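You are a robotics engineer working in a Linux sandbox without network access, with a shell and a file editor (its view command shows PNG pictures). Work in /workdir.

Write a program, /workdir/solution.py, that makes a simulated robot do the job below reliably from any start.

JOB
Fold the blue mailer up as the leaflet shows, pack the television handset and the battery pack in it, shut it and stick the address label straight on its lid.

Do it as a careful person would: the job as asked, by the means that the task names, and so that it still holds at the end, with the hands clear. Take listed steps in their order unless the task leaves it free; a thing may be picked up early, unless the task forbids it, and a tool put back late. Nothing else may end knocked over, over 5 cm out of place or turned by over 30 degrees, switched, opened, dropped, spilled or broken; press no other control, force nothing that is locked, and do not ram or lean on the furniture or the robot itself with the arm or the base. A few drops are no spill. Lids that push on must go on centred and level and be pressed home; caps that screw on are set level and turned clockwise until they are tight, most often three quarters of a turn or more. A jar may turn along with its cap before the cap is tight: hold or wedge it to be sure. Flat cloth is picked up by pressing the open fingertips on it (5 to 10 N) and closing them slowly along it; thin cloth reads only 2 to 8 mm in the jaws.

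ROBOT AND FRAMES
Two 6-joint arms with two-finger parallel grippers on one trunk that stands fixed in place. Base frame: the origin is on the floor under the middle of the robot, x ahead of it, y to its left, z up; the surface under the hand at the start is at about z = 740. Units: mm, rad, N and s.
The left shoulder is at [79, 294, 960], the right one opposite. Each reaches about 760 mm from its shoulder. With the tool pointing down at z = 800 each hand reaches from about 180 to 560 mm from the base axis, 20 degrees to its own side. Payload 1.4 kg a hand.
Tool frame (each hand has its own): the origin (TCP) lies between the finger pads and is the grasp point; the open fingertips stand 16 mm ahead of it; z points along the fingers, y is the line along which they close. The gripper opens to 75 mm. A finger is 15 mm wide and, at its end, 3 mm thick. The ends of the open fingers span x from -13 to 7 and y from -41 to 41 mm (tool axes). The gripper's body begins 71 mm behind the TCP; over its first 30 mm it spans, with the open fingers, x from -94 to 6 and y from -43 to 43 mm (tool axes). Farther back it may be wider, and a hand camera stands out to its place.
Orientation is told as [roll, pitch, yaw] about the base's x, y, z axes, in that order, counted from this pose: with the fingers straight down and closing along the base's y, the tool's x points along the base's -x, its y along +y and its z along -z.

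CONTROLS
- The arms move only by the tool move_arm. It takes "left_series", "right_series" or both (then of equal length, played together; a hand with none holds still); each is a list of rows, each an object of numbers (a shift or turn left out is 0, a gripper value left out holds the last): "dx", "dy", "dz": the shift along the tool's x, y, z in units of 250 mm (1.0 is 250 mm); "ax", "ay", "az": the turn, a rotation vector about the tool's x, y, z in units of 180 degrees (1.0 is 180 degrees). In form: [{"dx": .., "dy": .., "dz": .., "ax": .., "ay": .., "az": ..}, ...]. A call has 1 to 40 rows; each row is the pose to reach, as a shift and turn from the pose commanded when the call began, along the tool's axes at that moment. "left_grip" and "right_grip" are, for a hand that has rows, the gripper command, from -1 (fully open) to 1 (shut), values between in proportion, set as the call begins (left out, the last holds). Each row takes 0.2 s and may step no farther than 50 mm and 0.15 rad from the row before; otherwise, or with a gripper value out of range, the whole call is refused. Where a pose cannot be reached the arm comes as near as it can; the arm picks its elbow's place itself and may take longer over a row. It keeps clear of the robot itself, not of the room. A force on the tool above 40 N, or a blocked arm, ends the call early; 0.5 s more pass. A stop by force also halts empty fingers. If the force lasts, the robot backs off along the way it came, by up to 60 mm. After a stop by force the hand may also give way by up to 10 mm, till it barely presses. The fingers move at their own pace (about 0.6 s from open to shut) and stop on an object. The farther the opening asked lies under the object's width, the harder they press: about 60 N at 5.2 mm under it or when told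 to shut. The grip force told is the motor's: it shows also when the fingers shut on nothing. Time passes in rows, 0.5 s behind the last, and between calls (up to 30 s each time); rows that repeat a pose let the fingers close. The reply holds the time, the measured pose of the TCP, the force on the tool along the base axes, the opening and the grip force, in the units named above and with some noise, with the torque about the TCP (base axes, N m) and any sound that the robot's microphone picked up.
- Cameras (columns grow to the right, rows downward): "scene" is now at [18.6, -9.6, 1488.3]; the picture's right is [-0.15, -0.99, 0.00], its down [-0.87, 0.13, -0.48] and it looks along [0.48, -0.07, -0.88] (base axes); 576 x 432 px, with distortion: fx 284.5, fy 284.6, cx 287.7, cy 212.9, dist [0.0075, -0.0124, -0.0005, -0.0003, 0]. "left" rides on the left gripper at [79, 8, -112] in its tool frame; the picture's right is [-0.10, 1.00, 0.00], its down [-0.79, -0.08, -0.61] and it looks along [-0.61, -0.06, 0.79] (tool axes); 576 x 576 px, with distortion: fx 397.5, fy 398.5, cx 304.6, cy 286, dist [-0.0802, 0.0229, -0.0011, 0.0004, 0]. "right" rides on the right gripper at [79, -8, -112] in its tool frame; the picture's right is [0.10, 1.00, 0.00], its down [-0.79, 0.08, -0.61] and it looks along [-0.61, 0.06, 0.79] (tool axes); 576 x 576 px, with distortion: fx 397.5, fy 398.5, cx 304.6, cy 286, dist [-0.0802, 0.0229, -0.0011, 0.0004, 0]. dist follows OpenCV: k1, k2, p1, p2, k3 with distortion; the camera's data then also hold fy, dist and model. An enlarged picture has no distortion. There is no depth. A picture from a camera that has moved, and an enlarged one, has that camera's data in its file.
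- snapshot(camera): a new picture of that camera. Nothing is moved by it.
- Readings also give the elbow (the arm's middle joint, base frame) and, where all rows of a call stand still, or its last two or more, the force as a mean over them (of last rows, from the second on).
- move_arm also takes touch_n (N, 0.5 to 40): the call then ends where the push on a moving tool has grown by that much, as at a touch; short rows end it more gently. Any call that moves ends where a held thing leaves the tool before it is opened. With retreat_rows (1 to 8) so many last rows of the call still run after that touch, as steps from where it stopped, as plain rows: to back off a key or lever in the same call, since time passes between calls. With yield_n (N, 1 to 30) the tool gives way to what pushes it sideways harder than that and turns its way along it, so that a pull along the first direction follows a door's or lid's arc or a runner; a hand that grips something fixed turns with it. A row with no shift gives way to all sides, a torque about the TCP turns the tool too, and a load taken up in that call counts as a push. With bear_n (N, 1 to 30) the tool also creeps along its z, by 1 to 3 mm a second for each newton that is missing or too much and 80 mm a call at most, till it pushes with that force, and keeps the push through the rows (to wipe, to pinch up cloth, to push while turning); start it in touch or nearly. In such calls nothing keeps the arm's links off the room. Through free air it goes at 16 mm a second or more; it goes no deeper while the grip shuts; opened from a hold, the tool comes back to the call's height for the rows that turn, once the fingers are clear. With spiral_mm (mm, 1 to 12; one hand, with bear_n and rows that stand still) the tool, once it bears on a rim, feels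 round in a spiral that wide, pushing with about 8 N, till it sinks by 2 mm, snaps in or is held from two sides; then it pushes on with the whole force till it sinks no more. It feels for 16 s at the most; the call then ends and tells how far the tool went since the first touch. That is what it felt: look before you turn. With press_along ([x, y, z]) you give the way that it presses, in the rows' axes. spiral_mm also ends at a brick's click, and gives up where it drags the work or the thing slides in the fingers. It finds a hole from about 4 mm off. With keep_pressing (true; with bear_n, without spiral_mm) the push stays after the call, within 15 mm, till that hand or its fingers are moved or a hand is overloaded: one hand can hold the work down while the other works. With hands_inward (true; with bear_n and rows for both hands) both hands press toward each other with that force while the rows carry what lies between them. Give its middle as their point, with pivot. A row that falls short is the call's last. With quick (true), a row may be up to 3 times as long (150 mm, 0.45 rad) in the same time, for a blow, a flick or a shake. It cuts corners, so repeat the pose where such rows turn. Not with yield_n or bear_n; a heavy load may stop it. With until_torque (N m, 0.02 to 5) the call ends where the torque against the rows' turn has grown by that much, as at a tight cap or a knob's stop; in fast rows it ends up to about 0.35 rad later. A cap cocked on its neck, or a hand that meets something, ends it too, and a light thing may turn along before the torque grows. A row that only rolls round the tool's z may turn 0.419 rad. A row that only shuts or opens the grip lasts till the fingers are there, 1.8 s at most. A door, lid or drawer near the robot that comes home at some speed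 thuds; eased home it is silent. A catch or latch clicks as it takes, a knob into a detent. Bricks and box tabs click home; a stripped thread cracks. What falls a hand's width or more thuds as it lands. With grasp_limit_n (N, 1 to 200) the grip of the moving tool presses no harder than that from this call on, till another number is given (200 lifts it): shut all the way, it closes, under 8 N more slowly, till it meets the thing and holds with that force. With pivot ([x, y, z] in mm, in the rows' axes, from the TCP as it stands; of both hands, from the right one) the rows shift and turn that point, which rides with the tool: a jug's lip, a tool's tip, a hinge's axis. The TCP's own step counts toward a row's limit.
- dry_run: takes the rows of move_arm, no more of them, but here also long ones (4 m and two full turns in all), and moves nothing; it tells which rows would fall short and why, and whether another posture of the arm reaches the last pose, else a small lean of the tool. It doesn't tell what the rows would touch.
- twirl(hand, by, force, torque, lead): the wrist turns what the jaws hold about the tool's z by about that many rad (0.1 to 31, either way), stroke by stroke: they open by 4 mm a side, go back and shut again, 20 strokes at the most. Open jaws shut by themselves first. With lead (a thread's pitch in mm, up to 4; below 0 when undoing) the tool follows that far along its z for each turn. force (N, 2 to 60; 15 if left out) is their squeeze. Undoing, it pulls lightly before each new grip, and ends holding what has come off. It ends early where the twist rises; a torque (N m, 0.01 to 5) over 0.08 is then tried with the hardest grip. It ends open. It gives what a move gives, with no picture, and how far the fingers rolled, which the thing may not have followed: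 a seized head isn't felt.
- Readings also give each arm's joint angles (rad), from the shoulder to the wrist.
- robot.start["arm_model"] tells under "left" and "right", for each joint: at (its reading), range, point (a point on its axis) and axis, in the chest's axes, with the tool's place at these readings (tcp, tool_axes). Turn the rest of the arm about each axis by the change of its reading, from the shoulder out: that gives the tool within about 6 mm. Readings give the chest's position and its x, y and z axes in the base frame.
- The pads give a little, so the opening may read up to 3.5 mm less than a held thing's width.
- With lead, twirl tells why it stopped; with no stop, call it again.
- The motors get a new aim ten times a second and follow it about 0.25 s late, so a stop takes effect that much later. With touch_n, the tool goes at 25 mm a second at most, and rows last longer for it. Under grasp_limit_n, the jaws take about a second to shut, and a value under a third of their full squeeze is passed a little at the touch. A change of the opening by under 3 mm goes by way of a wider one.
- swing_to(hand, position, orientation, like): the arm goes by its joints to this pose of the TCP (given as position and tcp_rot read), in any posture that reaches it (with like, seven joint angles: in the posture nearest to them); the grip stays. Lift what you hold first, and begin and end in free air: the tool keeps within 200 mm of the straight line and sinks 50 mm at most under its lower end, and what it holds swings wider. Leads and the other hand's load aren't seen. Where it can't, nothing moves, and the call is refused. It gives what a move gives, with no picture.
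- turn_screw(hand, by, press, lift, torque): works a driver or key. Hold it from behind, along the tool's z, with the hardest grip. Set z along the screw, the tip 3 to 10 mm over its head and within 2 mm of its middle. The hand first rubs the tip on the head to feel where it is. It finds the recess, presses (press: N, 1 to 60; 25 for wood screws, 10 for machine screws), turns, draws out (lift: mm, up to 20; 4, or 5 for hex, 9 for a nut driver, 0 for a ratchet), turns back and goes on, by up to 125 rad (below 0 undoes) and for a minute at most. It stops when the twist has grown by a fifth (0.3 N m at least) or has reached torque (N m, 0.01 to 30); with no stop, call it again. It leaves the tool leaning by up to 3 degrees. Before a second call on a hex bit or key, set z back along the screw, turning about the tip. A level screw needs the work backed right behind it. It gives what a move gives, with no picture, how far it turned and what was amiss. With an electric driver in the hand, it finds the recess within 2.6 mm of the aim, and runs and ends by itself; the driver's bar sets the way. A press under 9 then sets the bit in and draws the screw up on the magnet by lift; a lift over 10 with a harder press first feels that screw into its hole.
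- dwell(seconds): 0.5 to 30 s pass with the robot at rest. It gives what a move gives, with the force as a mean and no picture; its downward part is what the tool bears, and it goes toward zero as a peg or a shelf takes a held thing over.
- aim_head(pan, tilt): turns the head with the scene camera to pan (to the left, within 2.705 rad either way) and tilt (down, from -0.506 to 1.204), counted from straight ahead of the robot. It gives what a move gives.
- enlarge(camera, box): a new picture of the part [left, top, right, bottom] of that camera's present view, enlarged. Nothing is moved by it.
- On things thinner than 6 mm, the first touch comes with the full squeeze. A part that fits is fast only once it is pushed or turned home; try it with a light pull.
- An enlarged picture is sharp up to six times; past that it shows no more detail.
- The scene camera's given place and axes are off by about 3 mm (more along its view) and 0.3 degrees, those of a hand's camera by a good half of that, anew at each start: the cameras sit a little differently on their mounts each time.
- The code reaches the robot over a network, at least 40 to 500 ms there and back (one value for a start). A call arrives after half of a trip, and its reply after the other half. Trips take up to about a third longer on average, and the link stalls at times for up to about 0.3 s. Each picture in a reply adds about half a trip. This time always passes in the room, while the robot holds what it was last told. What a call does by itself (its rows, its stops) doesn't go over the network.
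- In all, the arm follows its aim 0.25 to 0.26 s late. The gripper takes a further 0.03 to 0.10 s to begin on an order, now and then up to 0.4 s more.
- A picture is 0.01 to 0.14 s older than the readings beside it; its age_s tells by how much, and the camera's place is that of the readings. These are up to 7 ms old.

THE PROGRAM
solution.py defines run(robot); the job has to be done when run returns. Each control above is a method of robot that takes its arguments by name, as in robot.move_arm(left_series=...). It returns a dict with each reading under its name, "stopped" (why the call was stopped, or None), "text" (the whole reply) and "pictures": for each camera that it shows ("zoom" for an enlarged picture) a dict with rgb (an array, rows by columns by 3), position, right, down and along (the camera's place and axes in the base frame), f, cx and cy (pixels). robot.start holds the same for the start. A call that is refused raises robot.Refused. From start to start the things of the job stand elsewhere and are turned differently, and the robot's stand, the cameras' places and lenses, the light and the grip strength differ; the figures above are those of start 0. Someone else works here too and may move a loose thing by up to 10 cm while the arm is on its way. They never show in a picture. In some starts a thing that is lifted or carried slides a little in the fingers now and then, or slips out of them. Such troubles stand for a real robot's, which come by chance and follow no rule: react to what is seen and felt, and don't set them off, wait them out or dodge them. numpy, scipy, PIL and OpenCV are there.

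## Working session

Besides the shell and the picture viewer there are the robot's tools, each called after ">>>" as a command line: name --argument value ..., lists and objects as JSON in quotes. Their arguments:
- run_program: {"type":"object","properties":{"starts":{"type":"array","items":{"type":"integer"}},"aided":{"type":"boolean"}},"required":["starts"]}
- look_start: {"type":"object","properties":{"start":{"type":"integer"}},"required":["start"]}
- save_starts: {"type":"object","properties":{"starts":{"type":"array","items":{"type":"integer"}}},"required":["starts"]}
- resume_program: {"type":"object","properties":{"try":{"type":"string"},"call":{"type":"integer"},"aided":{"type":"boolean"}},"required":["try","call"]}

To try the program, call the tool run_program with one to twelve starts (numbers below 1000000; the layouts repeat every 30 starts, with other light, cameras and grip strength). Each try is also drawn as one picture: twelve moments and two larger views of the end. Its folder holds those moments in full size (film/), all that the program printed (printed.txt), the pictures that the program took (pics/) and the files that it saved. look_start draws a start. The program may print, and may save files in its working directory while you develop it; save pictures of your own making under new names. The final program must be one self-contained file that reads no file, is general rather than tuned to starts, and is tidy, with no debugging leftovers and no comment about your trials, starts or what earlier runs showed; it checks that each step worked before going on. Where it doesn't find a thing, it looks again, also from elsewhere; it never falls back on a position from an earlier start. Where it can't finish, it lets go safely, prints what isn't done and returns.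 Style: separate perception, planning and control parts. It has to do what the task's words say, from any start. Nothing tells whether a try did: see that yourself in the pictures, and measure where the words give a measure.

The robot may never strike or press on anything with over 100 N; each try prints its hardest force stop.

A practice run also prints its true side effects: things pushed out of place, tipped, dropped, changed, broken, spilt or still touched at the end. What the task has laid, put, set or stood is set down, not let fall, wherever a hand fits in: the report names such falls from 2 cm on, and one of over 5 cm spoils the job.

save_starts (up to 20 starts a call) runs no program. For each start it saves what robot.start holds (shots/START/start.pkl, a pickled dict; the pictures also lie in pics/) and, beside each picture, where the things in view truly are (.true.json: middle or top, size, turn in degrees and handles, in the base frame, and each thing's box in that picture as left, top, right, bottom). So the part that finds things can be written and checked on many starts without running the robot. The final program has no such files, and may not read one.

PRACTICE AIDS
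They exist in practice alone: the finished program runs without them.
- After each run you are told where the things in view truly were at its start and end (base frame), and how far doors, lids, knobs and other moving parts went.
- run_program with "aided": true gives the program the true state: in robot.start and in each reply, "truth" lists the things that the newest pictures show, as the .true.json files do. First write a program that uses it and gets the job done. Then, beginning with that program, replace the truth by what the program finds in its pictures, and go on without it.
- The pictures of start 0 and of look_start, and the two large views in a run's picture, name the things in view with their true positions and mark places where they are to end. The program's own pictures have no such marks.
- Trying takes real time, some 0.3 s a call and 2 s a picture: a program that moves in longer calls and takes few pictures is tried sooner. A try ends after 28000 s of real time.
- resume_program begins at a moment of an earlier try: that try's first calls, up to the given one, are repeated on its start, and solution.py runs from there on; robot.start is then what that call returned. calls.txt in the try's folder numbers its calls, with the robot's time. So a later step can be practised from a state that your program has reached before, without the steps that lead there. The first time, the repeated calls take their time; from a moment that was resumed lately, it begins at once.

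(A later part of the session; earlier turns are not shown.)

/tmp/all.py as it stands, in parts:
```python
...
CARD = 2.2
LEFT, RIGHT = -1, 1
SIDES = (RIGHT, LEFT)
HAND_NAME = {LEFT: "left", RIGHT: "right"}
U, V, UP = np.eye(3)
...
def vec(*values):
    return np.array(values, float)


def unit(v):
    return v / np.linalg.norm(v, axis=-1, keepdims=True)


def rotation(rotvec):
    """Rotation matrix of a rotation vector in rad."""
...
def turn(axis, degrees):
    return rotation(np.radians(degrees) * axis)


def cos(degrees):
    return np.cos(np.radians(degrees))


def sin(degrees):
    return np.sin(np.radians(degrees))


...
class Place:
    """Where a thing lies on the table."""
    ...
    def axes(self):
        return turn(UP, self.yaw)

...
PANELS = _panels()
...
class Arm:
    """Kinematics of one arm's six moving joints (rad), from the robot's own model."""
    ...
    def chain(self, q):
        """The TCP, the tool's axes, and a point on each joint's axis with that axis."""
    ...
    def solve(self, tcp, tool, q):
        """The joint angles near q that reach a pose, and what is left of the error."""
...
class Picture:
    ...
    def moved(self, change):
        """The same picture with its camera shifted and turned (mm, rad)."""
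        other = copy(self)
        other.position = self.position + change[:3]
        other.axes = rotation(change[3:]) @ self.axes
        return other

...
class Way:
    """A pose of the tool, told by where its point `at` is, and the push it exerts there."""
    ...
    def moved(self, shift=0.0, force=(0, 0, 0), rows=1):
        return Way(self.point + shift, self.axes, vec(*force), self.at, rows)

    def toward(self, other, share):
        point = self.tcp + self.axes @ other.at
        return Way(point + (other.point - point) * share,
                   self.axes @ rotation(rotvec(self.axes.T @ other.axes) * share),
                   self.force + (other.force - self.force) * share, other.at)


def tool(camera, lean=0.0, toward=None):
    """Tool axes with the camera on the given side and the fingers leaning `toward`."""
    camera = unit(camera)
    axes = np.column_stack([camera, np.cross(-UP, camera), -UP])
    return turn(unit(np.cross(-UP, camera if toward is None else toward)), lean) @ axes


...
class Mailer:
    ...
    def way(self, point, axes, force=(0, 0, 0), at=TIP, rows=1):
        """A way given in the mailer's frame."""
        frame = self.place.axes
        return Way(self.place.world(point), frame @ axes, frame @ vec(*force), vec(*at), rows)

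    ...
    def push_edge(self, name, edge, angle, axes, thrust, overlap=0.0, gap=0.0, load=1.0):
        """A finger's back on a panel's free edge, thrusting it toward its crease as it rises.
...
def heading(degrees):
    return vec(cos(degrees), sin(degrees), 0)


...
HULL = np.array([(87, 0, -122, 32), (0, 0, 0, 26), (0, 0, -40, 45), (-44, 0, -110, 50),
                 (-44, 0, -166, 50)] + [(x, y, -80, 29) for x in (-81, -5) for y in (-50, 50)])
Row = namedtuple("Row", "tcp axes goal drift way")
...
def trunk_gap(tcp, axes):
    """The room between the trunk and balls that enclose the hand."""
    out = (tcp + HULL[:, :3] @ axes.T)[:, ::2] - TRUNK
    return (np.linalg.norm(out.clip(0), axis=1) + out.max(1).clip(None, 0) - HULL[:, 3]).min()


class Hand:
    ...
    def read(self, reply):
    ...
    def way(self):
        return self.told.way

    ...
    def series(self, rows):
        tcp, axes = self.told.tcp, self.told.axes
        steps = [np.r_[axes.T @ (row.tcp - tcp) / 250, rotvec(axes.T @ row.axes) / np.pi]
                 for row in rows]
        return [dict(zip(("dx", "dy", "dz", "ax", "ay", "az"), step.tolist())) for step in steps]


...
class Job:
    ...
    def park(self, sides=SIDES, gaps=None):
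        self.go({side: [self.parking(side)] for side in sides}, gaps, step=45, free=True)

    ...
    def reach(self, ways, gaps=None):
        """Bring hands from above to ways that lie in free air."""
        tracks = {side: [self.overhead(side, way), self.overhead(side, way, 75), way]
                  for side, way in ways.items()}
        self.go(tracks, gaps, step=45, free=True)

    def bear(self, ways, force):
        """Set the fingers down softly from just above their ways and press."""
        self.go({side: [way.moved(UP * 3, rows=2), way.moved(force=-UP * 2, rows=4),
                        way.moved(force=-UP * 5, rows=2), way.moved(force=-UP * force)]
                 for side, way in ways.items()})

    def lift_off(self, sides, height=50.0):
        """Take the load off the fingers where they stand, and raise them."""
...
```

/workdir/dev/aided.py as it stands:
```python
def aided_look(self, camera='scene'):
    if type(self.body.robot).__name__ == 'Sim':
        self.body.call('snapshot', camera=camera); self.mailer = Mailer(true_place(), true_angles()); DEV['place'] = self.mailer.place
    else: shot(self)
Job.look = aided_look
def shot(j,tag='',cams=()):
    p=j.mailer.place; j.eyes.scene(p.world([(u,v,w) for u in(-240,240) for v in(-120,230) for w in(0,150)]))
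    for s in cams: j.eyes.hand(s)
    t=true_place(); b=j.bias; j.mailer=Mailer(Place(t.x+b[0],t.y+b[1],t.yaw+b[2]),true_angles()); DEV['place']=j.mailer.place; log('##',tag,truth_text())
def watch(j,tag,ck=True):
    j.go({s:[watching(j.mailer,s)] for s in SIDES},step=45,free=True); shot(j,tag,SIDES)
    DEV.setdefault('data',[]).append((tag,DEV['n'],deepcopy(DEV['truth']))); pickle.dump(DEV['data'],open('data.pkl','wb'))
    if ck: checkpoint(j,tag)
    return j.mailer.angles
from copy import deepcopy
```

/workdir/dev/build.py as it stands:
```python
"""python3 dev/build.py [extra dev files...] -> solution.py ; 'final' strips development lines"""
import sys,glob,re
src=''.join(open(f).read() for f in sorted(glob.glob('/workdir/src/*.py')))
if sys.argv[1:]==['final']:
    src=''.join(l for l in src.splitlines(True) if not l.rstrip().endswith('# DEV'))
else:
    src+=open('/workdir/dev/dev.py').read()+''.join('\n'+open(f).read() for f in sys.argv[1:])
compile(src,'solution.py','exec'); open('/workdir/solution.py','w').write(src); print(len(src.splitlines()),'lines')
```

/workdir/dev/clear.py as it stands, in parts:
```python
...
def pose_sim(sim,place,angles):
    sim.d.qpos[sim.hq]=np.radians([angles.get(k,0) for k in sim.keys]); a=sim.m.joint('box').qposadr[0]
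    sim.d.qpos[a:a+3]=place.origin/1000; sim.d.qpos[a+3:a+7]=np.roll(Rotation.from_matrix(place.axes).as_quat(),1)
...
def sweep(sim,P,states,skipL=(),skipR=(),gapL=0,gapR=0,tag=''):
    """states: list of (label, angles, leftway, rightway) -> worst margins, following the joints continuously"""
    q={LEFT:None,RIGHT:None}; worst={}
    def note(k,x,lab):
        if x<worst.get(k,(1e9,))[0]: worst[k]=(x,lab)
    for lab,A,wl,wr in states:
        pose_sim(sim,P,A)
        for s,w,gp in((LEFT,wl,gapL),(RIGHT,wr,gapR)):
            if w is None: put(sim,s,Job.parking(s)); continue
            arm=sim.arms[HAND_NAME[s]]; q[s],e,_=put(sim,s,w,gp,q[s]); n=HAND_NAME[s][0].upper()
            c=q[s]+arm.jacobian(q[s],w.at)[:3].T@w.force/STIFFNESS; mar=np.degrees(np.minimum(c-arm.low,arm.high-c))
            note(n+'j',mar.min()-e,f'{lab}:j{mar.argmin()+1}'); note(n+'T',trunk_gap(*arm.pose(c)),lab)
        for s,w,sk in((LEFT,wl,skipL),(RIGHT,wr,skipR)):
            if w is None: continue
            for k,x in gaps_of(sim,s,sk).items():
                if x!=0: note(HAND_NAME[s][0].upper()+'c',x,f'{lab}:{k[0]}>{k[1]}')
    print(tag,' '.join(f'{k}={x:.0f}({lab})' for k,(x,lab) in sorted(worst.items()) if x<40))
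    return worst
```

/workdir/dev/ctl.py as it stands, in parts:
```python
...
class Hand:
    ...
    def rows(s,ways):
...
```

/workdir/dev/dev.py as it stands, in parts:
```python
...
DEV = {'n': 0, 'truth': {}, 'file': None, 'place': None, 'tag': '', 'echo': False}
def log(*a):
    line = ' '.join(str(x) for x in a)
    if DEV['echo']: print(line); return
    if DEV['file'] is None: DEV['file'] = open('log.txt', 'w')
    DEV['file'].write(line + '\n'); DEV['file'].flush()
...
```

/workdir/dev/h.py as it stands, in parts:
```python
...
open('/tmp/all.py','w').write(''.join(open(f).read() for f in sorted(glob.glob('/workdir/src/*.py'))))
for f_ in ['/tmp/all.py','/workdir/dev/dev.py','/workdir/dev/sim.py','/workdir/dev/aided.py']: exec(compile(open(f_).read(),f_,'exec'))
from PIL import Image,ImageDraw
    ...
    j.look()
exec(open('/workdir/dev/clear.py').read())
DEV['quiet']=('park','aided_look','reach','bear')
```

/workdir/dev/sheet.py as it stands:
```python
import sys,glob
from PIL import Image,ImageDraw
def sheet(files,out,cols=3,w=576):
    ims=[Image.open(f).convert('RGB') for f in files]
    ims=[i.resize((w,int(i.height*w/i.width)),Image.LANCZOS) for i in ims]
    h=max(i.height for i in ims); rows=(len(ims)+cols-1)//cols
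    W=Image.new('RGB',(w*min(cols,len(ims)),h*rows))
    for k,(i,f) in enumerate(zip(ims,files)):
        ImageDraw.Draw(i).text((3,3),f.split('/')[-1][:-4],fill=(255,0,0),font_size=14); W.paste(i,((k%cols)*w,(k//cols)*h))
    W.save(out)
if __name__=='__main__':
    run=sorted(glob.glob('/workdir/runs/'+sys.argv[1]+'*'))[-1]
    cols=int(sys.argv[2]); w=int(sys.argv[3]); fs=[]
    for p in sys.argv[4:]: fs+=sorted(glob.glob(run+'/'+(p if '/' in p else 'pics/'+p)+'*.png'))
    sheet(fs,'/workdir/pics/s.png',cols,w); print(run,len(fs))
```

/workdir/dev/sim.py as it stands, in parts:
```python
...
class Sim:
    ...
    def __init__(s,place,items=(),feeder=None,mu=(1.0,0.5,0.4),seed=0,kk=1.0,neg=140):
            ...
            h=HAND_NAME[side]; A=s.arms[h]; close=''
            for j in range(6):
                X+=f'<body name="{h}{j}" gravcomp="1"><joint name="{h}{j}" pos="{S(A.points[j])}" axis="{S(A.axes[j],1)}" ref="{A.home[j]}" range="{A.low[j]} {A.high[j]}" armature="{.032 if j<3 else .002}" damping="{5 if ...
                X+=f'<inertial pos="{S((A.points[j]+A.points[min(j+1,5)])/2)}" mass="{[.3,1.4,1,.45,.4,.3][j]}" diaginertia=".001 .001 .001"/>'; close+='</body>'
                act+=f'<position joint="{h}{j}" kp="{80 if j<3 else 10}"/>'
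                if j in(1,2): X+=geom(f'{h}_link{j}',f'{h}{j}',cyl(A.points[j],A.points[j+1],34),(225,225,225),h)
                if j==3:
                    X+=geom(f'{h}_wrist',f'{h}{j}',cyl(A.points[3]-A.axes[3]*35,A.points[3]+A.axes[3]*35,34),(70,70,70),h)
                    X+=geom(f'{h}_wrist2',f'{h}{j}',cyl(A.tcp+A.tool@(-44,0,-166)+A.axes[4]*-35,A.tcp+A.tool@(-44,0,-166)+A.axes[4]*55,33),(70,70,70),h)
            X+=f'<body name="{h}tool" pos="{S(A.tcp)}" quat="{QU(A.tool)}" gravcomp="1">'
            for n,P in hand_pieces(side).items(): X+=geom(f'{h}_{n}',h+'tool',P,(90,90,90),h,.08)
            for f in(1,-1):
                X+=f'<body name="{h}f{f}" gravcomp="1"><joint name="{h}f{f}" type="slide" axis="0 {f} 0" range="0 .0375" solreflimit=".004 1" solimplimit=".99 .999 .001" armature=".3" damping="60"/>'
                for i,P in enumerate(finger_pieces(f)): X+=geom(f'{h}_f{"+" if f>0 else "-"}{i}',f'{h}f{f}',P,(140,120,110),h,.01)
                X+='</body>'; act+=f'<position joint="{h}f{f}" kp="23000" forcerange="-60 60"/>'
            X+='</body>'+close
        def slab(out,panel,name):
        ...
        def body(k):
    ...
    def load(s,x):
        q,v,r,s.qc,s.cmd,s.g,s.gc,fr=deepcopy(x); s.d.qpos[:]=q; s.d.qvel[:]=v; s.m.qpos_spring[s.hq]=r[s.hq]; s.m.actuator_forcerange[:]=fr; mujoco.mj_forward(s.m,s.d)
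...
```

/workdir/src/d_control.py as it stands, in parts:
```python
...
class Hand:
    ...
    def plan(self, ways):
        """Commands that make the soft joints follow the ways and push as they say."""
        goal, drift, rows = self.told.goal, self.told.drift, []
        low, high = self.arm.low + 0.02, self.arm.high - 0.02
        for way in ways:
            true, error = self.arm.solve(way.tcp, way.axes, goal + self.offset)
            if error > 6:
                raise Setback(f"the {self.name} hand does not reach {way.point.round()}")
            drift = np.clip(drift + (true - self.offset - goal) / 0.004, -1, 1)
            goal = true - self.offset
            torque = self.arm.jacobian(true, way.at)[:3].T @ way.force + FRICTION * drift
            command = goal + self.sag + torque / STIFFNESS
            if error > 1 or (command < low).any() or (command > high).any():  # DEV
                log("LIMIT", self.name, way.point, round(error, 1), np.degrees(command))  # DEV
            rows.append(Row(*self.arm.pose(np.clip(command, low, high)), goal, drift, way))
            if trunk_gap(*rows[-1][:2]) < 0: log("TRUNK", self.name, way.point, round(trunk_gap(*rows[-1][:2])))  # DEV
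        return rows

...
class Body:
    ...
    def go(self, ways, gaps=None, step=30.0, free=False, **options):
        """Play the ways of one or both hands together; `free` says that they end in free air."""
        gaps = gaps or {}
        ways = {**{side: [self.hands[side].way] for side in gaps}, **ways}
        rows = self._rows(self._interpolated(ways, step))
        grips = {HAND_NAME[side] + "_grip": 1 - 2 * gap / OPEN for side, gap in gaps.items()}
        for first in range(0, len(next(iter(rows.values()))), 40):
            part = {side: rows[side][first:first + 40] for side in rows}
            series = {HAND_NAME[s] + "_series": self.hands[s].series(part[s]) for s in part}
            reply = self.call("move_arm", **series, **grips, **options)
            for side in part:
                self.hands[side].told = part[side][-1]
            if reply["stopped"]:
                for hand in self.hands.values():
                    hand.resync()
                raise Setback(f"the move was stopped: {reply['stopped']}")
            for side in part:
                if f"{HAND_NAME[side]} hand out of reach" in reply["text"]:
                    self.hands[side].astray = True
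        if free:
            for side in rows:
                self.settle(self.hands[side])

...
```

```bash
cd /workdir && cat > dev/r3.py <<'E'
@guarded
def run(robot):
    j=Job(robot); j.park(gaps={1:0,-1:0}); rng=np.random.default_rng(1); data=[]
    def pose(side):
        while True:
            c=rng.uniform(-175,35); d=rng.uniform(0,360); lean=rng.uniform(0,1)**1.5*60
            cam=heading(c-90)*(1,side,1) if 0 else vec(sin(c),-side*cos(c),0)
            tw=heading(d)
            if tw[1]*side<-0.4 and lean>15: continue
            return tool(cam,lean,tw)
    def ok(side,ways):
        h=j.hands[side]; q=h.joints; Q=[]
        for w in ways:
            q,e=h.arm.solve(w.tcp,w.axes,q); Q.append(q)
            if e>1 or trunk_gap(w.tcp,w.axes)<10 or min((q-h.arm.low).min(),(h.arm.high-q).min())<.05: break
        return Q[:-1] if len(Q)<len(ways) else Q
    while len(data)<420:
        s=int(rng.choice(SIDES)); A=pose(s); B=pose(-s)
        pb=vec(rng.uniform(330,450),rng.uniform(-40,40),rng.uniform(720,820))
        d=unit(vec(rng.normal()*.9,-s,rng.normal()*.25)); tgt=pb+rng.normal(size=3)*(45,10,40)
        fixed=Way(pb,B); far=[Way(tgt+d*x,A) for x in np.arange(300,0,-9.)]
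        hs,hb=j.hands[s],j.hands[-s]
        wa=[hs.way.toward(far[0],t) for t in(.3,.6)]+far
        wb=[hb.way.toward(fixed,t) for t in(.3,.6)]+[fixed]*len(far)
        Qa,Qb=ok(s,wa),ok(-s,wb[:3])
        if len(Qb)<3 or len(Qa)<24: continue
        n=len(Qa); R=lambda ws:[Row(v.tcp,v.axes,None,None,None) for v in ws[:n]]
        r=robot.dry_run(**{hs.name+'_series':hs.series(R(wa)),hb.name+'_series':hb.series(R(wb))})
        data.append((s,np.array(Qa),Qb[2],r['text']))
        if len(data)<7: log(r['text'][:400])
    pickle.dump((data,robot.start['arm_model']),open('dry.pkl','wb'))
    # is the resting hand taken at its aim or where it stands?
    H=Way(vec(400,-35,742),tool(-V,26,V)); j.reach({RIGHT:H.moved(UP*14)}); out=[]
    for f in(0,20):
        if f: j.bear({RIGHT:H},f)
        h=j.hands[LEFT]
        for d in(vec(-1,.3,0),vec(0,1,0),vec(.6,1,0)):
            far=[Way(vec(400,0,760)+unit(d)*x,tool(V,6,-V)) for x in np.arange(170,0,-5.)]
            ws=[h.way.toward(far[0].moved(UP*100),t) for t in(.5,1)]+far
            r=robot.dry_run(left_series=h.series([Row(v.tcp,v.axes,None,None,None) for v in ws])); log(f,r['text'][:32],r['text'][-150:])
            out.append((ok(LEFT,ws),j.hands[RIGHT].joints,j.hands[RIGHT].told[:2],r['text']))
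    pickle.dump(out,open('rest.pkl','wb')); j.lift_off([RIGHT])
E
python3 dev/build.py dev/aided.py dev/r3.py
```

```text
1428 lines
```

>>> run_program --starts '[15]' --aided true

```text
start 15: the program ran to its end; ended at 144 s after 430 calls; force stops 0; side effects: none; picture: runs/034_start15/film.png
truly, at the start (base frame, mm): blue mailer middle [424.0, -19.0, 741.0], turned -68.0 degrees; television handset middle [454.0, 353.0, 749.0], turned 38.0 degrees; blue mailer inside top [428.0, -17.0, 743.0], turned -68.0 degrees; battery pack middle [337.0, 358.0, 748.0], turned -22.0 degrees; address label middle [425.0, -375.0, 815.0], turned -100.0 degrees; blue mailer left inner wall middle [349.0, 163.0, 741.0], turned to 0.0 degrees (shut 90.0, open 0.0); blue mailer left wall top middle [362.0, 132.0, 741.0], turned to 0.0 degrees (shut 90.0, open 0.0); blue mailer left outer wall middle [375.0, 101.0, 741.0], turned to -0.0 degrees (shut 90.0, open 0.0); blue mailer left back ear middle [455.0, 123.0, 741.0], turned to 0.0 degrees (shut 90.0, open 0.0); blue mailer left front ear middle [302.0, 59.0, 741.0], turned to -0.0 degrees (shut 90.0, open 0.0); blue mailer front wall middle [346.0, -51.0, 741.0], turned to 0.0 degrees (shut 90.0, open 0.0); blue mailer left lid wing middle [537.0, 147.0, 741.0], turned to 0.0 degrees (shut 90.0, open 0.0); blue mailer right front ear middle [392.0, -160.0, 741.0], turned to -0.0 degrees (shut 90.0, open 0.0); blue mailer back wall middle [502.0, 14.0, 741.0], turned to -0.0 degrees (shut 90.0, open 0.0); blue mailer right outer wall middle [473.0, -138.0, 741.0], turned to -0.0 degrees (shut 90.0, open 0.0); blue mailer right wall top middle [486.0, -169.0, 741.0], turned to 0.0 degrees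 (shut 90.0, open 0.0)
truly, at the end (base frame, mm): blue mailer middle [424.0, -19.0, 742.0], turned -68.0 degrees; television handset middle [454.0, 353.0, 749.0], turned 38.0 degrees; blue mailer inside top [428.0, -17.0, 743.0], turned -68.0 degrees; battery pack middle [337.0, 358.0, 748.0], turned -22.0 degrees; blue mailer front wall middle [346.0, -51.0, 742.0], turned to 0.0 degrees (shut 90.0, open 0.0); blue mailer right front ear middle [392.0, -160.0, 742.0], turned to 0.0 degrees (shut 90.0, open 0.0); blue mailer back wall middle [502.0, 14.0, 742.0], turned to -0.0 degrees (shut 90.0, open 0.0); blue mailer right outer wall middle [473.0, -138.0, 742.0], turned to 0.0 degrees (shut 90.0, open 0.0); blue mailer left front ear middle [302.0, 59.0, 742.0], turned to 0.0 degrees (shut 90.0, open 0.0); blue mailer left outer wall middle [375.0, 101.0, 742.0], turned to 0.0 degrees (shut 90.0, open 0.0); blue mailer right wall top middle [486.0, -169.0, 742.0], turned to -0.0 degrees (shut 90.0, open 0.0); blue mailer right back ear middle [546.0, -97.0, 742.0], turned to 0.0 degrees (shut 90.0, open 0.0); blue mailer left back ear middle [455.0, 123.0, 742.0], turned to 0.0 degrees (shut 90.0, open 0.0); blue mailer left wall top middle [362.0, 132.0, 742.0], turned to -0.0 degrees (shut 90.0, open 0.0); blue mailer right inner wall middle [499.0, -200.0, 742.0], turned to -0.0 degrees (shut 90.0, open 0.0); blue mailer lid middle [579.0, 45.0, 742.0], turned to -0.0 degrees (shut 90.0, open 0.0)
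truly, parts that move: blue mailer left inner wall turns from 90 (shut) to 0 (open) degrees: 0 at the start, 0 to 0 on the way, 0 at the end; blue mailer left wall top turns from 90 (shut) to 0 (open) degrees: 0 at the start, 0 to 0 on the way, -0 at the end; blue mailer left outer wall turns from 90 (shut) to 0 (open) degrees: -0 at the start, -0 to -0 on the way, 0 at the end; blue mailer left back ear turns from 90 (shut) to 0 (open) degrees: 0 at the start, 0 to 0 on the way, 0 at the end; blue mailer left front ear turns from 90 (shut) to 0 (open) degrees: -0 at the start, -0 to -0 on the way, 0 at the end; blue mailer front wall turns from 90 (shut) to 0 (open) degrees: 0 at the start, 0 to 0 on the way, 0 at the end; blue mailer left lid wing turns from 90 (shut) to 0 (open) degrees: 0 at the start, 0 to 0 on the way, 0 at the end; blue mailer right front ear turns from 90 (shut) to 0 (open) degrees: -0 at the start, -0 to -0 on the way, 0 at the end
```

```bash
cd /workdir && cut -c1-330 runs/034*/log.txt | grep -v '^\[' | head -24
```

```text
every row is in reach
right hand would fall short: row 25, 26, 27, 28, 29, 30, 31, 32, 33, 34, 35, 36 (row 25: the arm would meet the other arm; short by 3.0 mm and 0.0 rad; another posture of the arm reaches the last pose)
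left hand would fall short: row 12, 13, 14, 15, 16, 17, 18, 19, 20, 21, 22, 23, 24, 25, 26, 27, 28, 29, 30, 31, 32, 33, 34, 35, 36 (row 12: the arm would meet the other arm; short by 11.0 mm and 0.0 rad; another posture of the arm reaches the last pose)
right hand would fall short: row 17, 18, 19, 20, 21, 22, 23, 24, 25, 26, 27, 28, 29, 30, 31, 32, 33, 34, 35, 36 (row 17: the arm would meet the other arm; short by 7.0 mm and 0.0 rad; another posture of the arm reaches the last pose)
every row is in reach
every row is in reach
0 left hand would fall short: row  , 30, 31, 32, 33, 34, 35, 36 (row 13: the arm would meet the other arm; short by 7.0 mm and 0.0 rad; no clear posture reaches the last pose from here)
0 left hand would fall short: row  , 30, 31, 32, 33, 34, 35, 36 (row 18: the arm would meet the other arm; short by 5.0 mm and 0.0 rad; no clear posture reaches the last pose from here)
0 left hand would fall short: row  , 30, 31, 32, 33, 34, 35, 36 (row 22: the arm would meet the other arm; short by 7.0 mm and 0.0 rad; no clear posture reaches the last pose from here)
20 left hand would fall short: row  , 30, 31, 32, 33, 34, 35, 36 (row 11: the arm would meet the other arm; short by 5.0 mm and 0.0 rad; no clear posture reaches the last pose from here)
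20 left hand would fall short: row  , 30, 31, 32, 33, 34, 35, 36 (row 24: the arm would meet the other arm; short by 5.0 mm and 0.0 rad; no clear posture reaches the last pose from here)
20 left hand would fall short: row  , 30, 31, 32, 33, 34, 35, 36 (row 21: the arm would meet the other arm; short by 4.0 mm and 0.0 rad; no clear posture reaches the last pose from here)
real time 457
```

```bash
cd /workdir && cat > dev/fit_hull.py <<'E'
exec(open('/workdir/dev/h.py').read())
import re
data,model=pickle.load(open(glob.glob('/workdir/runs/034*/dry.pkl')[0],'rb'))
arms={s:Arm(model[HAND_NAME[s]],vec(0,0,960)) for s in SIDES}
stops,frees=[],[]; kinds={}
for s,Qa,Qb,text in data:
    m=re.findall(r'(left|right) hand would fall short.*?\(row (\d+): ([^;]*); short by ([\d.]+) mm and ([\d.]+)',text)
    k=tuple((h==HAND_NAME[s],why,int(r)>3) for h,r,why,*_ in m); kinds[k]=kinds.get(k,0)+1
    b=arms[-s].chain(Qb)
    if not m: frees+=[(s,arms[s].chain(q),b) for q in Qa[2::2]]
    elif k==((True,'the arm would meet the other arm',True),):
        r=int(m[0][1])-1; short=float(m[0][3]); stops.append((s,arms[s].chain(Qa[r]+(Qa[r-1]-Qa[r])*short/9),b))
        frees+=[(s,arms[s].chain(q),b) for q in Qa[max(2,r-8):r-1:2]]
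print(kinds,len(stops),len(frees))
def dist(H,a,b):
    A=a[0]+H[:,:3]@a[1].T; B=b[0]+H[:,:3]@b[1].T
    return np.linalg.norm(A[:,None]-B[None],axis=2)-H[:,3][:,None]-H[:,3][None]
if __name__=='__main__':
    D=[dist(HULL,a,b) for s,a,b in stops]; d=np.array([x.min() for x in D]); print(np.percentile(d,[0,5,25,50,75,95,100]))
    P={}
    for x in D: P.setdefault(tuple(sorted(np.unravel_index(x.argmin(),x.shape))),[]).append(x.min())
    for k,v in sorted(P.items()): print(tuple(map(int,k)),len(v),np.percentile(v,[0,50,100]))
    print('free',np.percentile([dist(HULL,a,b).min() for s,a,b in frees],[0,1,5,25]))
E
python3 dev/fit_hull.py
```

```text
{(): 72, ((True, 'the arm would meet the other arm', True),): 296, ((False, 'joint 4 at its end (1 is at the shoulder)', False), (True, 'the arm would meet the other arm', True)): 13, ((False, 'joint 4 at its end (1 is at the shoulder)', False),): 12, ((True, 'the arm would meet the other arm', True), (False, 'joint 4 at its end (1 is at the shoulder)', False)): 14, ((False, "the arm can't take that pose from this posture", False),): 1, ((False, 'the arm would meet the other arm', False),): 1, ((True, 'the arm would meet the other arm', True), (False, "the arm would meet the robot's body", False)): 1, ((True, "the arm would meet the robot's body", False),): 2, ((True, 'the arm would meet the other arm', True), (False, 'joint 6 at its end (1 is at the shoulder)', False)): 1, ((False, 'the arm would meet the other arm', False), (True, 'the arm would meet the other arm', False)): 1, ((False, "the arm can't take that pose from this posture", False), (True, 'the arm would meet the other arm', True)): 2, ((True, 'the arm would meet the other arm', True), (False, "the arm can't take that pose from this posture", False)): 1, ((False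, "the arm would meet the robot's body", False),): 1, ((False, 'joint 6 at its end (1 is at the shoulder)', False), (True, 'the arm would meet the other arm', True)): 1, ((True, "the arm can't take that pose from this posture", True),): 1} 296 2345
[-74.9 -52.  -38.4 -25.8  -8.5  18.7  46.4]
(0, 0) 3 [-51.2 -49.  -43.2]
(0, 2) 10 [-67.8 -28.2   5.8]
(0, 3) 30 [-74.9 -41.3  -2.1]
(0, 4) 13 [-45.7 -33.7  39.4]
(0, 5) 3 [-37.8 -27.6 -13.2]
(0, 6) 6 [-45.5 -24.8  34.2]
(0, 7) 9 [-42.1 -21.4   9.8]
(0, 8) 2 [-50.7 -44.5 -38.4]
(1, 2) 1 [-1.5 -1.5 -1.5]
(1, 4) 1 [42.4 42.4 42.4]
(1, 5) 4 [-33.6 -30.  -26.9]
(1, 6) 3 [-23.5 -18.6 -13.5]
(2, 2) 1 [-35.7 -35.7 -35.7]
(2, 3) 3 [-39.4 -18.2  10.2]
(2, 4) 3 [-10.3   4.2  24.2]
(2, 5) 14 [-43.6 -22.3  33.9]
(2, 6) 10 [-57.7 -29.1   7. ]
(2, 7) 8 [-50.9 -35.2  12.3]
(2, 8) 8 [-62.4 -43.5  -3. ]
(3, 5) 16 [-60.8 -27.   17.1]
(3, 6) 17 [-51.9 -31.3  15.6]
(3, 7) 6 [-53.  -39.9 -16.1]
(3, 8) 8 [-35.  -24.1   3.3]
(4, 5) 14 [-21.1  15.7  46.4]
(4, 6) 15 [-27.2   3.8  43.3]
(4, 7) 7 [-41.   -8.9  -2.2]
(4, 8) 3 [-22.8   0.8   9.6]
(5, 5) 3 [-21.3 -11.5   1.4]
(5, 6) 19 [-39.2 -19.   14.4]
(5, 7) 12 [-49.9 -26.8  22.9]
(5, 8) 9 [-48.  -26.5   6.2]
(6, 6) 11 [-41.  -15.7  18.1]
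(6, 7) 10 [-43.3 -22.1   9.8]
(6, 8) 8 [-42.2 -29.4  -1.8]
(7, 8) 6 [-49.8 -29.3 -23.1]
free [-67.  -52.9 -40.9 -16.3]
```

```bash
cd /workdir && cat > dev/fit_hull2.py <<'E'
__name__='x'; exec(open('/workdir/dev/fit_hull.py').read())
def frames(arm,q):
    total,shift,out=np.eye(3),np.zeros(3),[]
    for point,axis,angle in zip(arm.points,arm.axes,q-arm.home):
        step=rotation(axis*angle); shift=shift+total@(point-step@point); total=total@step
        M=np.eye(4); M[:3,:3]=total; M[:3,3]=shift; out.append(M)
    return np.array(out)
ref={}
for s,a in arms.items():
    p,R,pts,ax=a.chain(np.zeros(6)); T=np.eye(4); T[:3,:3]=R; T[:3,3]=p; ref[s]=np.linalg.inv(frames(a,np.zeros(6)))@T
    if s==1: J=(pts-p)@R; print(J.round().tolist(),(ax@R).round().tolist())
F=lambda s,q: frames(arms[s],q)@ref[s]
SA,SB,FA,FB=[],[],[],[]
for s,Qa,Qb,text in data:
    m=re.findall(r'(left|right) hand would fall short.*?\(row (\d+): ([^;]*); short by ([\d.]+) mm and ([\d.]+)',text)
    k=tuple((h==HAND_NAME[s],why,int(r)>3) for h,r,why,*_ in m); b=F(-s,Qb)
    if not m: fr=Qa[14::2]
    elif k==((True,'the arm would meet the other arm',True),):
        r=int(m[0][1])-1; short=float(m[0][3]); SA.append(F(s,Qa[r]+(Qa[r-1]-Qa[r])*short/9)); SB.append(b); fr=Qa[max(2,r-5):r-1:2]
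    else: continue
    for q in fr: FA.append(F(s,q)); FB.append(b)
A,B=np.array(SA+FA),np.array(SB+FB); n=len(SA)
def evalm(x,links,jac=False):
    x=x.reshape(-1,4); Ra,Rb=A[:,links,:3,:3],B[:,links,:3,:3]
    a=np.einsum('nkij,kj->nki',Ra,x[:,:3])+A[:,links,:3,3]; b=np.einsum('nkij,kj->nki',Rb,x[:,:3])+B[:,links,:3,3]
    V_=a[:,:,None]-b[:,None]; L=np.linalg.norm(V_,axis=-1); D=L-x[:,3][:,None]-x[:,3][None]
    i,j=np.unravel_index(D.reshape(len(D),-1).argmin(1),D.shape[1:]); N=np.arange(len(D)); d=D[N,i,j]; on=(N<n)|(d<0)
    if not jac: return d*on
    u=V_[N,i,j]/L[N,i,j][:,None]; G=np.zeros((len(D),len(x),4))
    G[N,i,:3]+=np.einsum('ni,nij->nj',u,Ra[N,i]); G[N,j,:3]-=np.einsum('ni,nij->nj',u,Rb[N,j]); G[N,i,3]-=1; G[N,j,3]-=1
    return G.reshape(len(D),-1)*on[:,None]
def fit(x,links): 
    r=least_squares(lambda x:evalm(x,links),x,lambda x:evalm(x,links,True),loss='soft_l1',f_scale=2,max_nfev=40); return r.x,r.cost
rng=np.random.default_rng(0)
x=np.array([(85,0,-120,15),(0,0,0,15),(0,0,-40,30),(-44,0,-110,40),(-44,0,-166,40)]+[(a,b,-80,20) for a in(-81,-5) for b in(-35,35)]+[(*J[4],40),(*J[3],40),(*J[3],40),(*(J[3]*.7+J[2]*.3),40)],float).ravel(); links=[5]*9+[4,3,2,2]
x,c=fit(x,links); t0=time.time()
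while time.time()-t0<330:
    y=x.reshape(-1,4).copy(); l=list(links); k=rng.integers(len(y))
    if len(y)<18 and rng.random()<.3: y=np.vstack([y,y[k]]); l.append(l[k]); k=-1
    else:
        k2=rng.integers(len(y))
        if rng.random()<.5: y[k]=y[k2]; l[k]=l[k2]
    y[k,:3]+=rng.normal(size=3)*25; y[k,3]=rng.uniform(8,35)
    if rng.random()<.15: l[k]=int(np.clip(l[k]+rng.choice([-1,1]),2,5))
    y,c2=fit(y.ravel(),l)
    if c2<c-(8 if len(l)>len(links) else 0): x,c,links=y,c2,l
r=evalm(x,links); print(c,np.percentile(r[:n],[0,5,25,50,75,95,100]),r[n:].min())
use=(np.abs(evalm(x,links,True)[:n]).reshape(n,-1,4)[:,:,3]>0).sum(0)
for l,p,u in sorted(zip(links,x.reshape(-1,4).round().tolist(),use)): print(l,p,u)
pickle.dump((x,links),open('/tmp/hull.pkl','wb'))
E
timeout 560 python3 dev/fit_hull2.py | tail -n +2
```

```text
[[-4.0, 624.0, -166.0], [16.0, 583.0, -166.0], [16.0, 319.0, -166.0], [-44.0, 74.0, -166.0], [-83.0, -0.0, -166.0], [-44.0, -0.0, -131.0]] [[0.0, -1.0, 0.0], [-0.0, 0.0, 1.0], [-0.0, 0.0, 1.0], [-0.0, 0.0, 1.0], [1.0, 0.0, 0.0], [-0.0, -0.0, 1.0]]Traceback (most recent call last):
  File "/workdir/dev/fit_hull2.py", line 36, in <module>
    x,c=fit(x,links); t0=time.time()
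        ~~~^^^^^^^^^
  File "/workdir/dev/fit_hull2.py", line 33, in fit
    r=least_squares(lambda x:evalm(x,links),x,lambda x:evalm(x,links,True),loss='soft_l1',f_scale=2,max_nfev=40); return r.x,r.cost
    return func(*args, **kwargs)
    vector_fun = VectorFunction(
        fun_wrapped,
    ...<6 lines>...
        workers=workers
    )
    self._update_fun()
    ~~~~~~~~~~~~~~~~^^
    self.f = self.fun_wrapped(xp_copy(self.x))
             ~~~~~~~~~~~~~~~~^^^^^^^^^^^^^^^^^
    return np.atleast_1d(self.fun(x))
                         ~~~~~~~~^^^
    return self.f(x, *self.args, **self.kwargs)
           ~~~~~~^^^^^^^^^^^^^^^^^^^^^^^^^^^^^^
  File "/workdir/dev/fit_hull2.py", line 33, in <lambda>
    r=least_squares(lambda x:evalm(x,links),x,lambda x:evalm(x,links,True),loss='soft_l1',f_scale=2,max_nfev=40); return r.x,r.cost
                             ~~~~~^^^^^^^^^
  File "/workdir/dev/fit_hull2.py", line 25, in evalm
    a=np.einsum('nkij,kj->nki',Ra,x[:,:3])+A[:,links,:3,3]; b=np.einsum('nkij,kj->nki',Rb,x[:,:3])+B[:,links,:3,3]
      ~~~~~~~~~~~~~~~~~~~~~~~~~~~~~~~~~~~~^~~~~~~~~~~~~~~~
ValueError: operands could not be broadcast together with shapes (1630,13,3) (13,1630,3) 
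```

```bash
cd /workdir && sed -i 's/Ra,Rb=A\[:,links,:3,:3\],B\[:,links,:3,:3\]/Al,Bl=A[:,links],B[:,links]; Ra,Rb=Al[...,:3,:3],Bl[...,:3,:3]/; s/+A\[:,links,:3,3\]/+Al[...,:3,3]/; s/+B\[:,links,:3,3\]/+Bl[...,:3,3]/' dev/fit_hull2.py && OMP_NUM_THREADS=1 timeout 560 python3 dev/fit_hull2.py | tail -n +3
```

```text
1547.7693758638125 [-19.   -5.5  -1.7   0.4   3.2   9.6  15.8] -17.21617602634294
2 [-173.0, -79.0, -72.0, -14.0] 4
2 [18.0, 6.0, -155.0, 19.0] 16
4 [-118.0, -8.0, -197.0, 25.0] 63
4 [-118.0, -0.0, -165.0, 32.0] 167
4 [-56.0, -27.0, -180.0, 14.0] 15
5 [-152.0, -44.0, -94.0, -6.0] 28
5 [-148.0, -5.0, -29.0, -31.0] 0
5 [-114.0, 85.0, -103.0, -10.0] 12
5 [-96.0, 16.0, -75.0, 8.0] 19
5 [-88.0, -47.0, -76.0, 4.0] 11
5 [-80.0, -30.0, -28.0, 2.0] 10
5 [-54.0, -4.0, -30.0, 10.0] 10
5 [-44.0, -3.0, -216.0, 43.0] 58
5 [-32.0, 5.0, -176.0, 31.0] 41
5 [-20.0, -16.0, -60.0, 17.0] 28
5 [24.0, -106.0, -93.0, -6.0] 15
5 [89.0, 0.0, -35.0, 6.0] 15
5 [93.0, 1.0, -121.0, 8.0] 34
```

```bash
cd /workdir && python3 -c "
import pickle,glob
for tag,n,T in pickle.load(open(glob.glob('runs/033*/data.pkl')[0],'rb')):
    print(tag,n,[(k[12:],T[k]['centre'],T[k].get('now')) for k in T if k.endswith(('back wall','lid','flap','left back ear'))])
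"; ls runs/033*/pics | grep png | tr '\n' ' '; python3 dev/sheet.py 033 3 500 '*' 2>/dev/null; python3 - <<'E'
import sys; sys.path.insert(0,'/workdir/dev')
from sheet import sheet
import glob
f=sorted(glob.glob('/workdir/runs/033*/pics/*.png')); sheet(f[-7:-4]+f[-3:],'/workdir/pics/s.png',3,500)
E
```

```text
back0 72 [('left back ear', [361.0, 126.0, 769.0], -1.3), ('back wall', [364.0, 7.0, 771.0], 74.6), ('lid', [409.0, 8.0, 837.0], -30.2), ('tuck flap', [466.0, 10.0, 893.0], 0.1)]
back 82 [('left back ear', [458.0, 130.0, 768.0], -1.2), ('back wall', [364.0, 7.0, 771.0], 74.6), ('lid', [409.0, 8.0, 837.0], -30.2), ('tuck flap', [466.0, 10.0, 893.0], 0.1)]
front 105 [('left back ear', [457.0, 130.0, 768.0], -1.2), ('back wall', [459.0, 11.0, 770.0], 66.9), ('lid', [515.0, 12.0, 826.0], -34.0), ('tuck flap', [466.0, 10.0, 893.0], 0.1)]
093_zoom.png 094_right.png 095_left.png 105_zoom.png 106_right.png 107_left.png 119_zoom.png 132_zoom.png 133_right.png 134_left.png /workdir/runs/033_start15 10
```

View /workdir/pics/s.png

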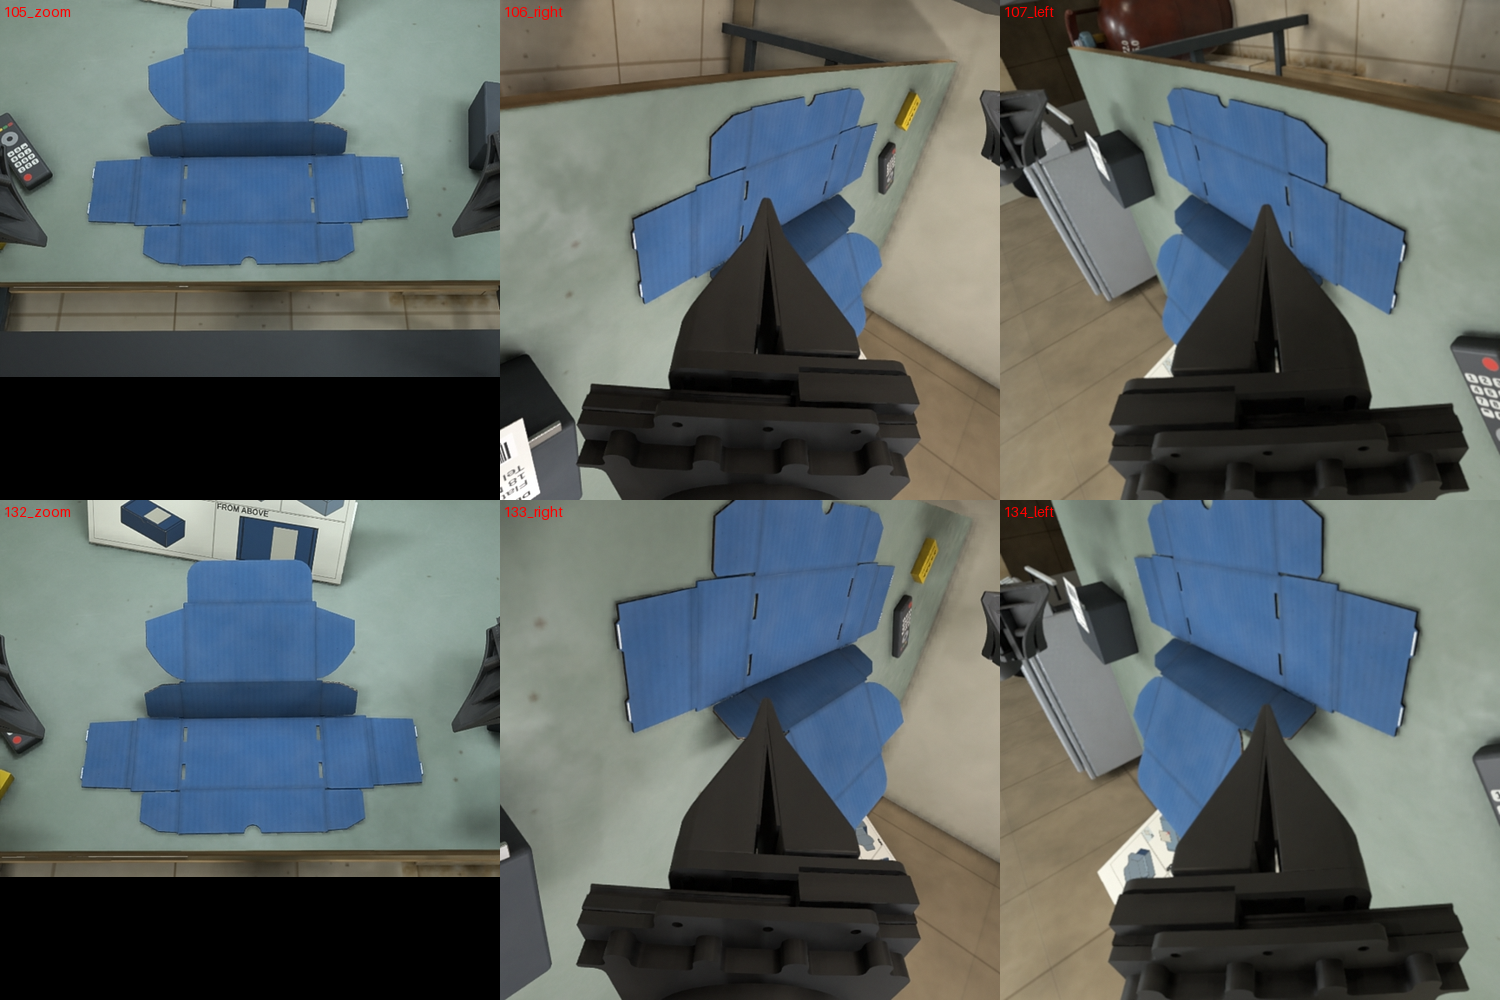

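```bash
cd /workdir && python3 - <<'E'
import pickle,numpy as np
x,links=pickle.load(open('/tmp/hull.pkl','rb')); x=x.reshape(-1,4).round().astype(int).tolist()
s=open('dev/dev.py').read()
s+=f'''BALLS=np.array({x},float); BLINK={[int(l) for l in links]}
def link_frames(arm,q):
    total,shift,out=np.eye(3),np.zeros(3),[]
    for point,axis,angle in zip(arm.points,arm.axes,q-arm.home):
        step=rotation(axis*angle); shift=shift+total@(point-step@point); total=total@step
        M=np.eye(4); M[:3,:3]=total; M[:3,3]=shift; out.append(M)
    return np.array(out)
def balls(arm,q,cache={{}}):
    if id(arm) not in cache:
        T=np.eye(4); T[:3,3],T[:3,:3]=arm.pose(np.zeros(6)); cache[id(arm)]=np.linalg.inv(link_frames(arm,np.zeros(6)))@T
    M=(link_frames(arm,q)@cache[id(arm)])[BLINK]; return np.einsum('kij,kj->ki',M[:,:3,:3],BALLS[:,:3])+M[:,:3,3]
def arms_gap(a,b):
    D=np.linalg.norm(a[:,None]-b[None],axis=2)-BALLS[:,3][:,None]-BALLS[:,3][None]; i,j=np.unravel_index(D.argmin(),D.shape)
    return D.min(),f'{{BLINK[i]}}{{BALLS[i,:3].astype(int).tolist()}}>{{BLINK[j]}}{{BALLS[j,:3].astype(int).tolist()}}'.replace(' ','')
def check_rows(body,rows):
    worst={{}}; q={{s:h.arm.solve(h.told.tcp,h.told.axes,h.told.goal)[0] for s,h in body.hands.items()}}
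    for i in range(0,len(next(iter(rows.values())))):
        for s in rows:
            r=rows[s][i]; h=body.hands[s]; q[s]=h.arm.solve(r.tcp,r.axes,q[s])[0]
            for k,x in((h.name+' trunk',trunk_gap(r.tcp,r.axes)+8),(h.name+' joint',np.degrees(np.minimum(q[s]-h.arm.low,h.arm.high-q[s]).min())*4)):
                if x<worst.get(k,(8,))[0]: worst[k]=(round(x),i)
        x,w=arms_gap(*(balls(body.hands[s].arm,q[s]) for s in(LEFT,RIGHT)))
        if x<worst.get('arms',(8,))[0]: worst['arms']=(round(x),i,w)
    if worst: log('   NEAR',worst)
'''
open('dev/dev.py','w').write(s)
s=open('src/d_control.py').read()
s=s.replace('''            if error > 1 or (command < low).any() or (command > high).any():  # DEV
                log("LIMIT", self.name, way.point, round(error, 1), np.degrees(command))  # DEV
''','')
s=s.replace('''            if trunk_gap(*rows[-1][:2]) < 0: log("TRUNK", self.name, way.point, round(trunk_gap(*rows[-1][:2])))  # DEV
''','')
s=s.replace('''        grips = {HAND''','''        check_rows(self, rows)  # DEV
        grips = {HAND''')
open('src/d_control.py','w').write(s)
s=open('dev/clear.py').read()
s=s.replace("note(n+'T',trunk_gap(*arm.pose(c)),lab)","note(n+'T',trunk_gap(*arm.pose(c)),lab); bl[s]=balls(arm,c)")
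s=s.replace("        pose_sim(sim,P,A)\n","        pose_sim(sim,P,A); bl={}\n")
s=s.replace("        for s,w,sk in((LEFT,wl,skipL)","        if len(bl)==2: x,k=arms_gap(bl[LEFT],bl[RIGHT]); note('AA',x,f'{lab}:{k}')\n        for s,w,sk in((LEFT,wl,skipL)")
open('dev/clear.py','w').write(s)
s=open('dev/sim.py').read()
s=s.replace("+A.axes[4]*-35,A.tcp+A.tool@(-44,0,-166)+A.axes[4]*55,33)","+A.axes[4]*-96,A.tcp+A.tool@(-44,0,-166)+A.axes[4]*30,31)")
open('dev/sim.py','w').write(s)
E
cat > /tmp/s1.py <<'E'
exec(open('/workdir/dev/h.py').read())
import itertools,io,contextlib
P=Place(400,17,-90); sim=Sim(P,[])
A={'back':84,'lid':-32,('wing',LEFT):25}; m=Mailer(P,{**dict.fromkeys(PANELS,0.),**A})
def ev(p,show=False):
    uL,hL,lL,du,vH,hH,lean,dH=p
    H=m.way((uL+du,vH,CARD),tool(heading(hH),lean,heading(dH)),-UP*18-V*1); ax=turn(U,-3)@turn(V,-lL)@tool(heading(hL))
    S_=[(f'p{a}',{**A,'front':a},m.push_edge('front',vec(uL,-114.5),a,ax,t),H) for a,t in((0,11),(42,8))]
    S_.append(('o',A,m.push_edge('front',vec(uL,-114.5),0,ax,0).moved(P.axes@V*-9,-UP*4),H))
    with contextlib.redirect_stdout(io.StringIO()): w=sweep(sim,P,S_,skipL=[('f0,f1','front'),('f0,f1','table')],skipR=[('f0,f1,f2','base'),('f0,f1,f2','table')])
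    if show: print(np.round(p).tolist(),{k:(round(v[0]),v[1]) for k,v in w.items() if v[0]<30})
    return min(w['AA'][0],w['Lc'][0]+3,w['Rc'][0]+3,w['LT'][0]+5,w['RT'][0]+5,3*w['Lj'][0],3*w['Rj'][0],25)-.1*max(du-40,0)
lo=np.array([-85,140,-7,0,0,-120,0,90]); hi=np.array([60,260,7,85,40,60,50,260]); rng=np.random.default_rng(int(sys.argv[1]))
if sys.argv[1]=='1': lo[1],hi[1]=-60,10
for rep in range(3):
    X=lo+(hi-lo)*rng.random((60,8)); p=max(X,key=ev); v=ev(p)
    for i in range(500):
        t=np.clip(p+(hi-lo)*rng.normal(size=8)*rng.choice([.03,.1,.2])*(rng.random(8)<.5),lo,hi); x=ev(t)
        if x>v: p,v=t,x
    print(round(v),end=' '); ev(p,True)
E
sed -i '1a import sys' /tmp/s1.py; (OMP_NUM_THREADS=1 python3 /tmp/s1.py 0 > /tmp/o0 & OMP_NUM_THREADS=1 python3 /tmp/s1.py 1 > /tmp/o1; wait; cat /tmp/o0 /tmp/o1) | cut -c1-300
```

```text
11 [52.0, 150.0, 7.0, 30.0, 12.0, 2.0, 38.0, 181.0] {'LT': (10, 'o'), 'AA': (17, 'p0:5[-114,85,-103]>5[-44,-3,-216]'), 'Lc': (24, 'p42:body>right_body'), 'Rc': (8, 'p0:body>back_earR')}
20 [23.0, 166.0, 5.0, 35.0, 2.0, -89.0, 50.0, 147.0] {'LT': (26, 'o'), 'RT': (22, 'p0'), 'AA': (29, 'p0:5[-114,85,-103]>4[-118,0,-165]'), 'Lc': (17, 'o:body>right_cam'), 'Rc': (17, 'p0:cam>table')}
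19 [-3.0, 172.0, 2.0, 65.0, 9.0, -91.0, 47.0, 140.0] {'RT': (18, 'p0'), 'AA': (27, 'p0:5[-114,85,-103]>4[-118,0,-165]'), 'Lc': (25, 'o:body>right_cam'), 'Rc': (19, 'p0:f3>back_earR')}
24 [-23.0, -27.0, 6.0, 46.0, 18.0, -22.0, 38.0, 149.0] {'Lj': (14, 'p0:j6'), 'AA': (26, 'p0:5[24,-106,-93]>4[-118,0,-165]'), 'Lc': (25, 'o:f2>front'), 'Rc': (22, 'p42:cam>front_earR')}
11 [8.0, -49.0, -4.0, 41.0, 20.0, -60.0, 32.0, 141.0] {'Lj': (29, 'p0:j6'), 'AA': (11, 'p0:4[-118,0,-165]>4[-118,-8,-197]'), 'Lc': (28, 'p0:f2>front'), 'Rc': (11, 'p0:f3>lid')}
19 [-28.0, -58.0, -4.0, 63.0, 0.0, -11.0, 42.0, 176.0] {'LT': (26, 'o'), 'AA': (21, 'p0:5[24,-106,-93]>4[-118,0,-165]'), 'Lc': (28, 'o:f2>front'), 'Rc': (18, 'p0:body>back')}
```

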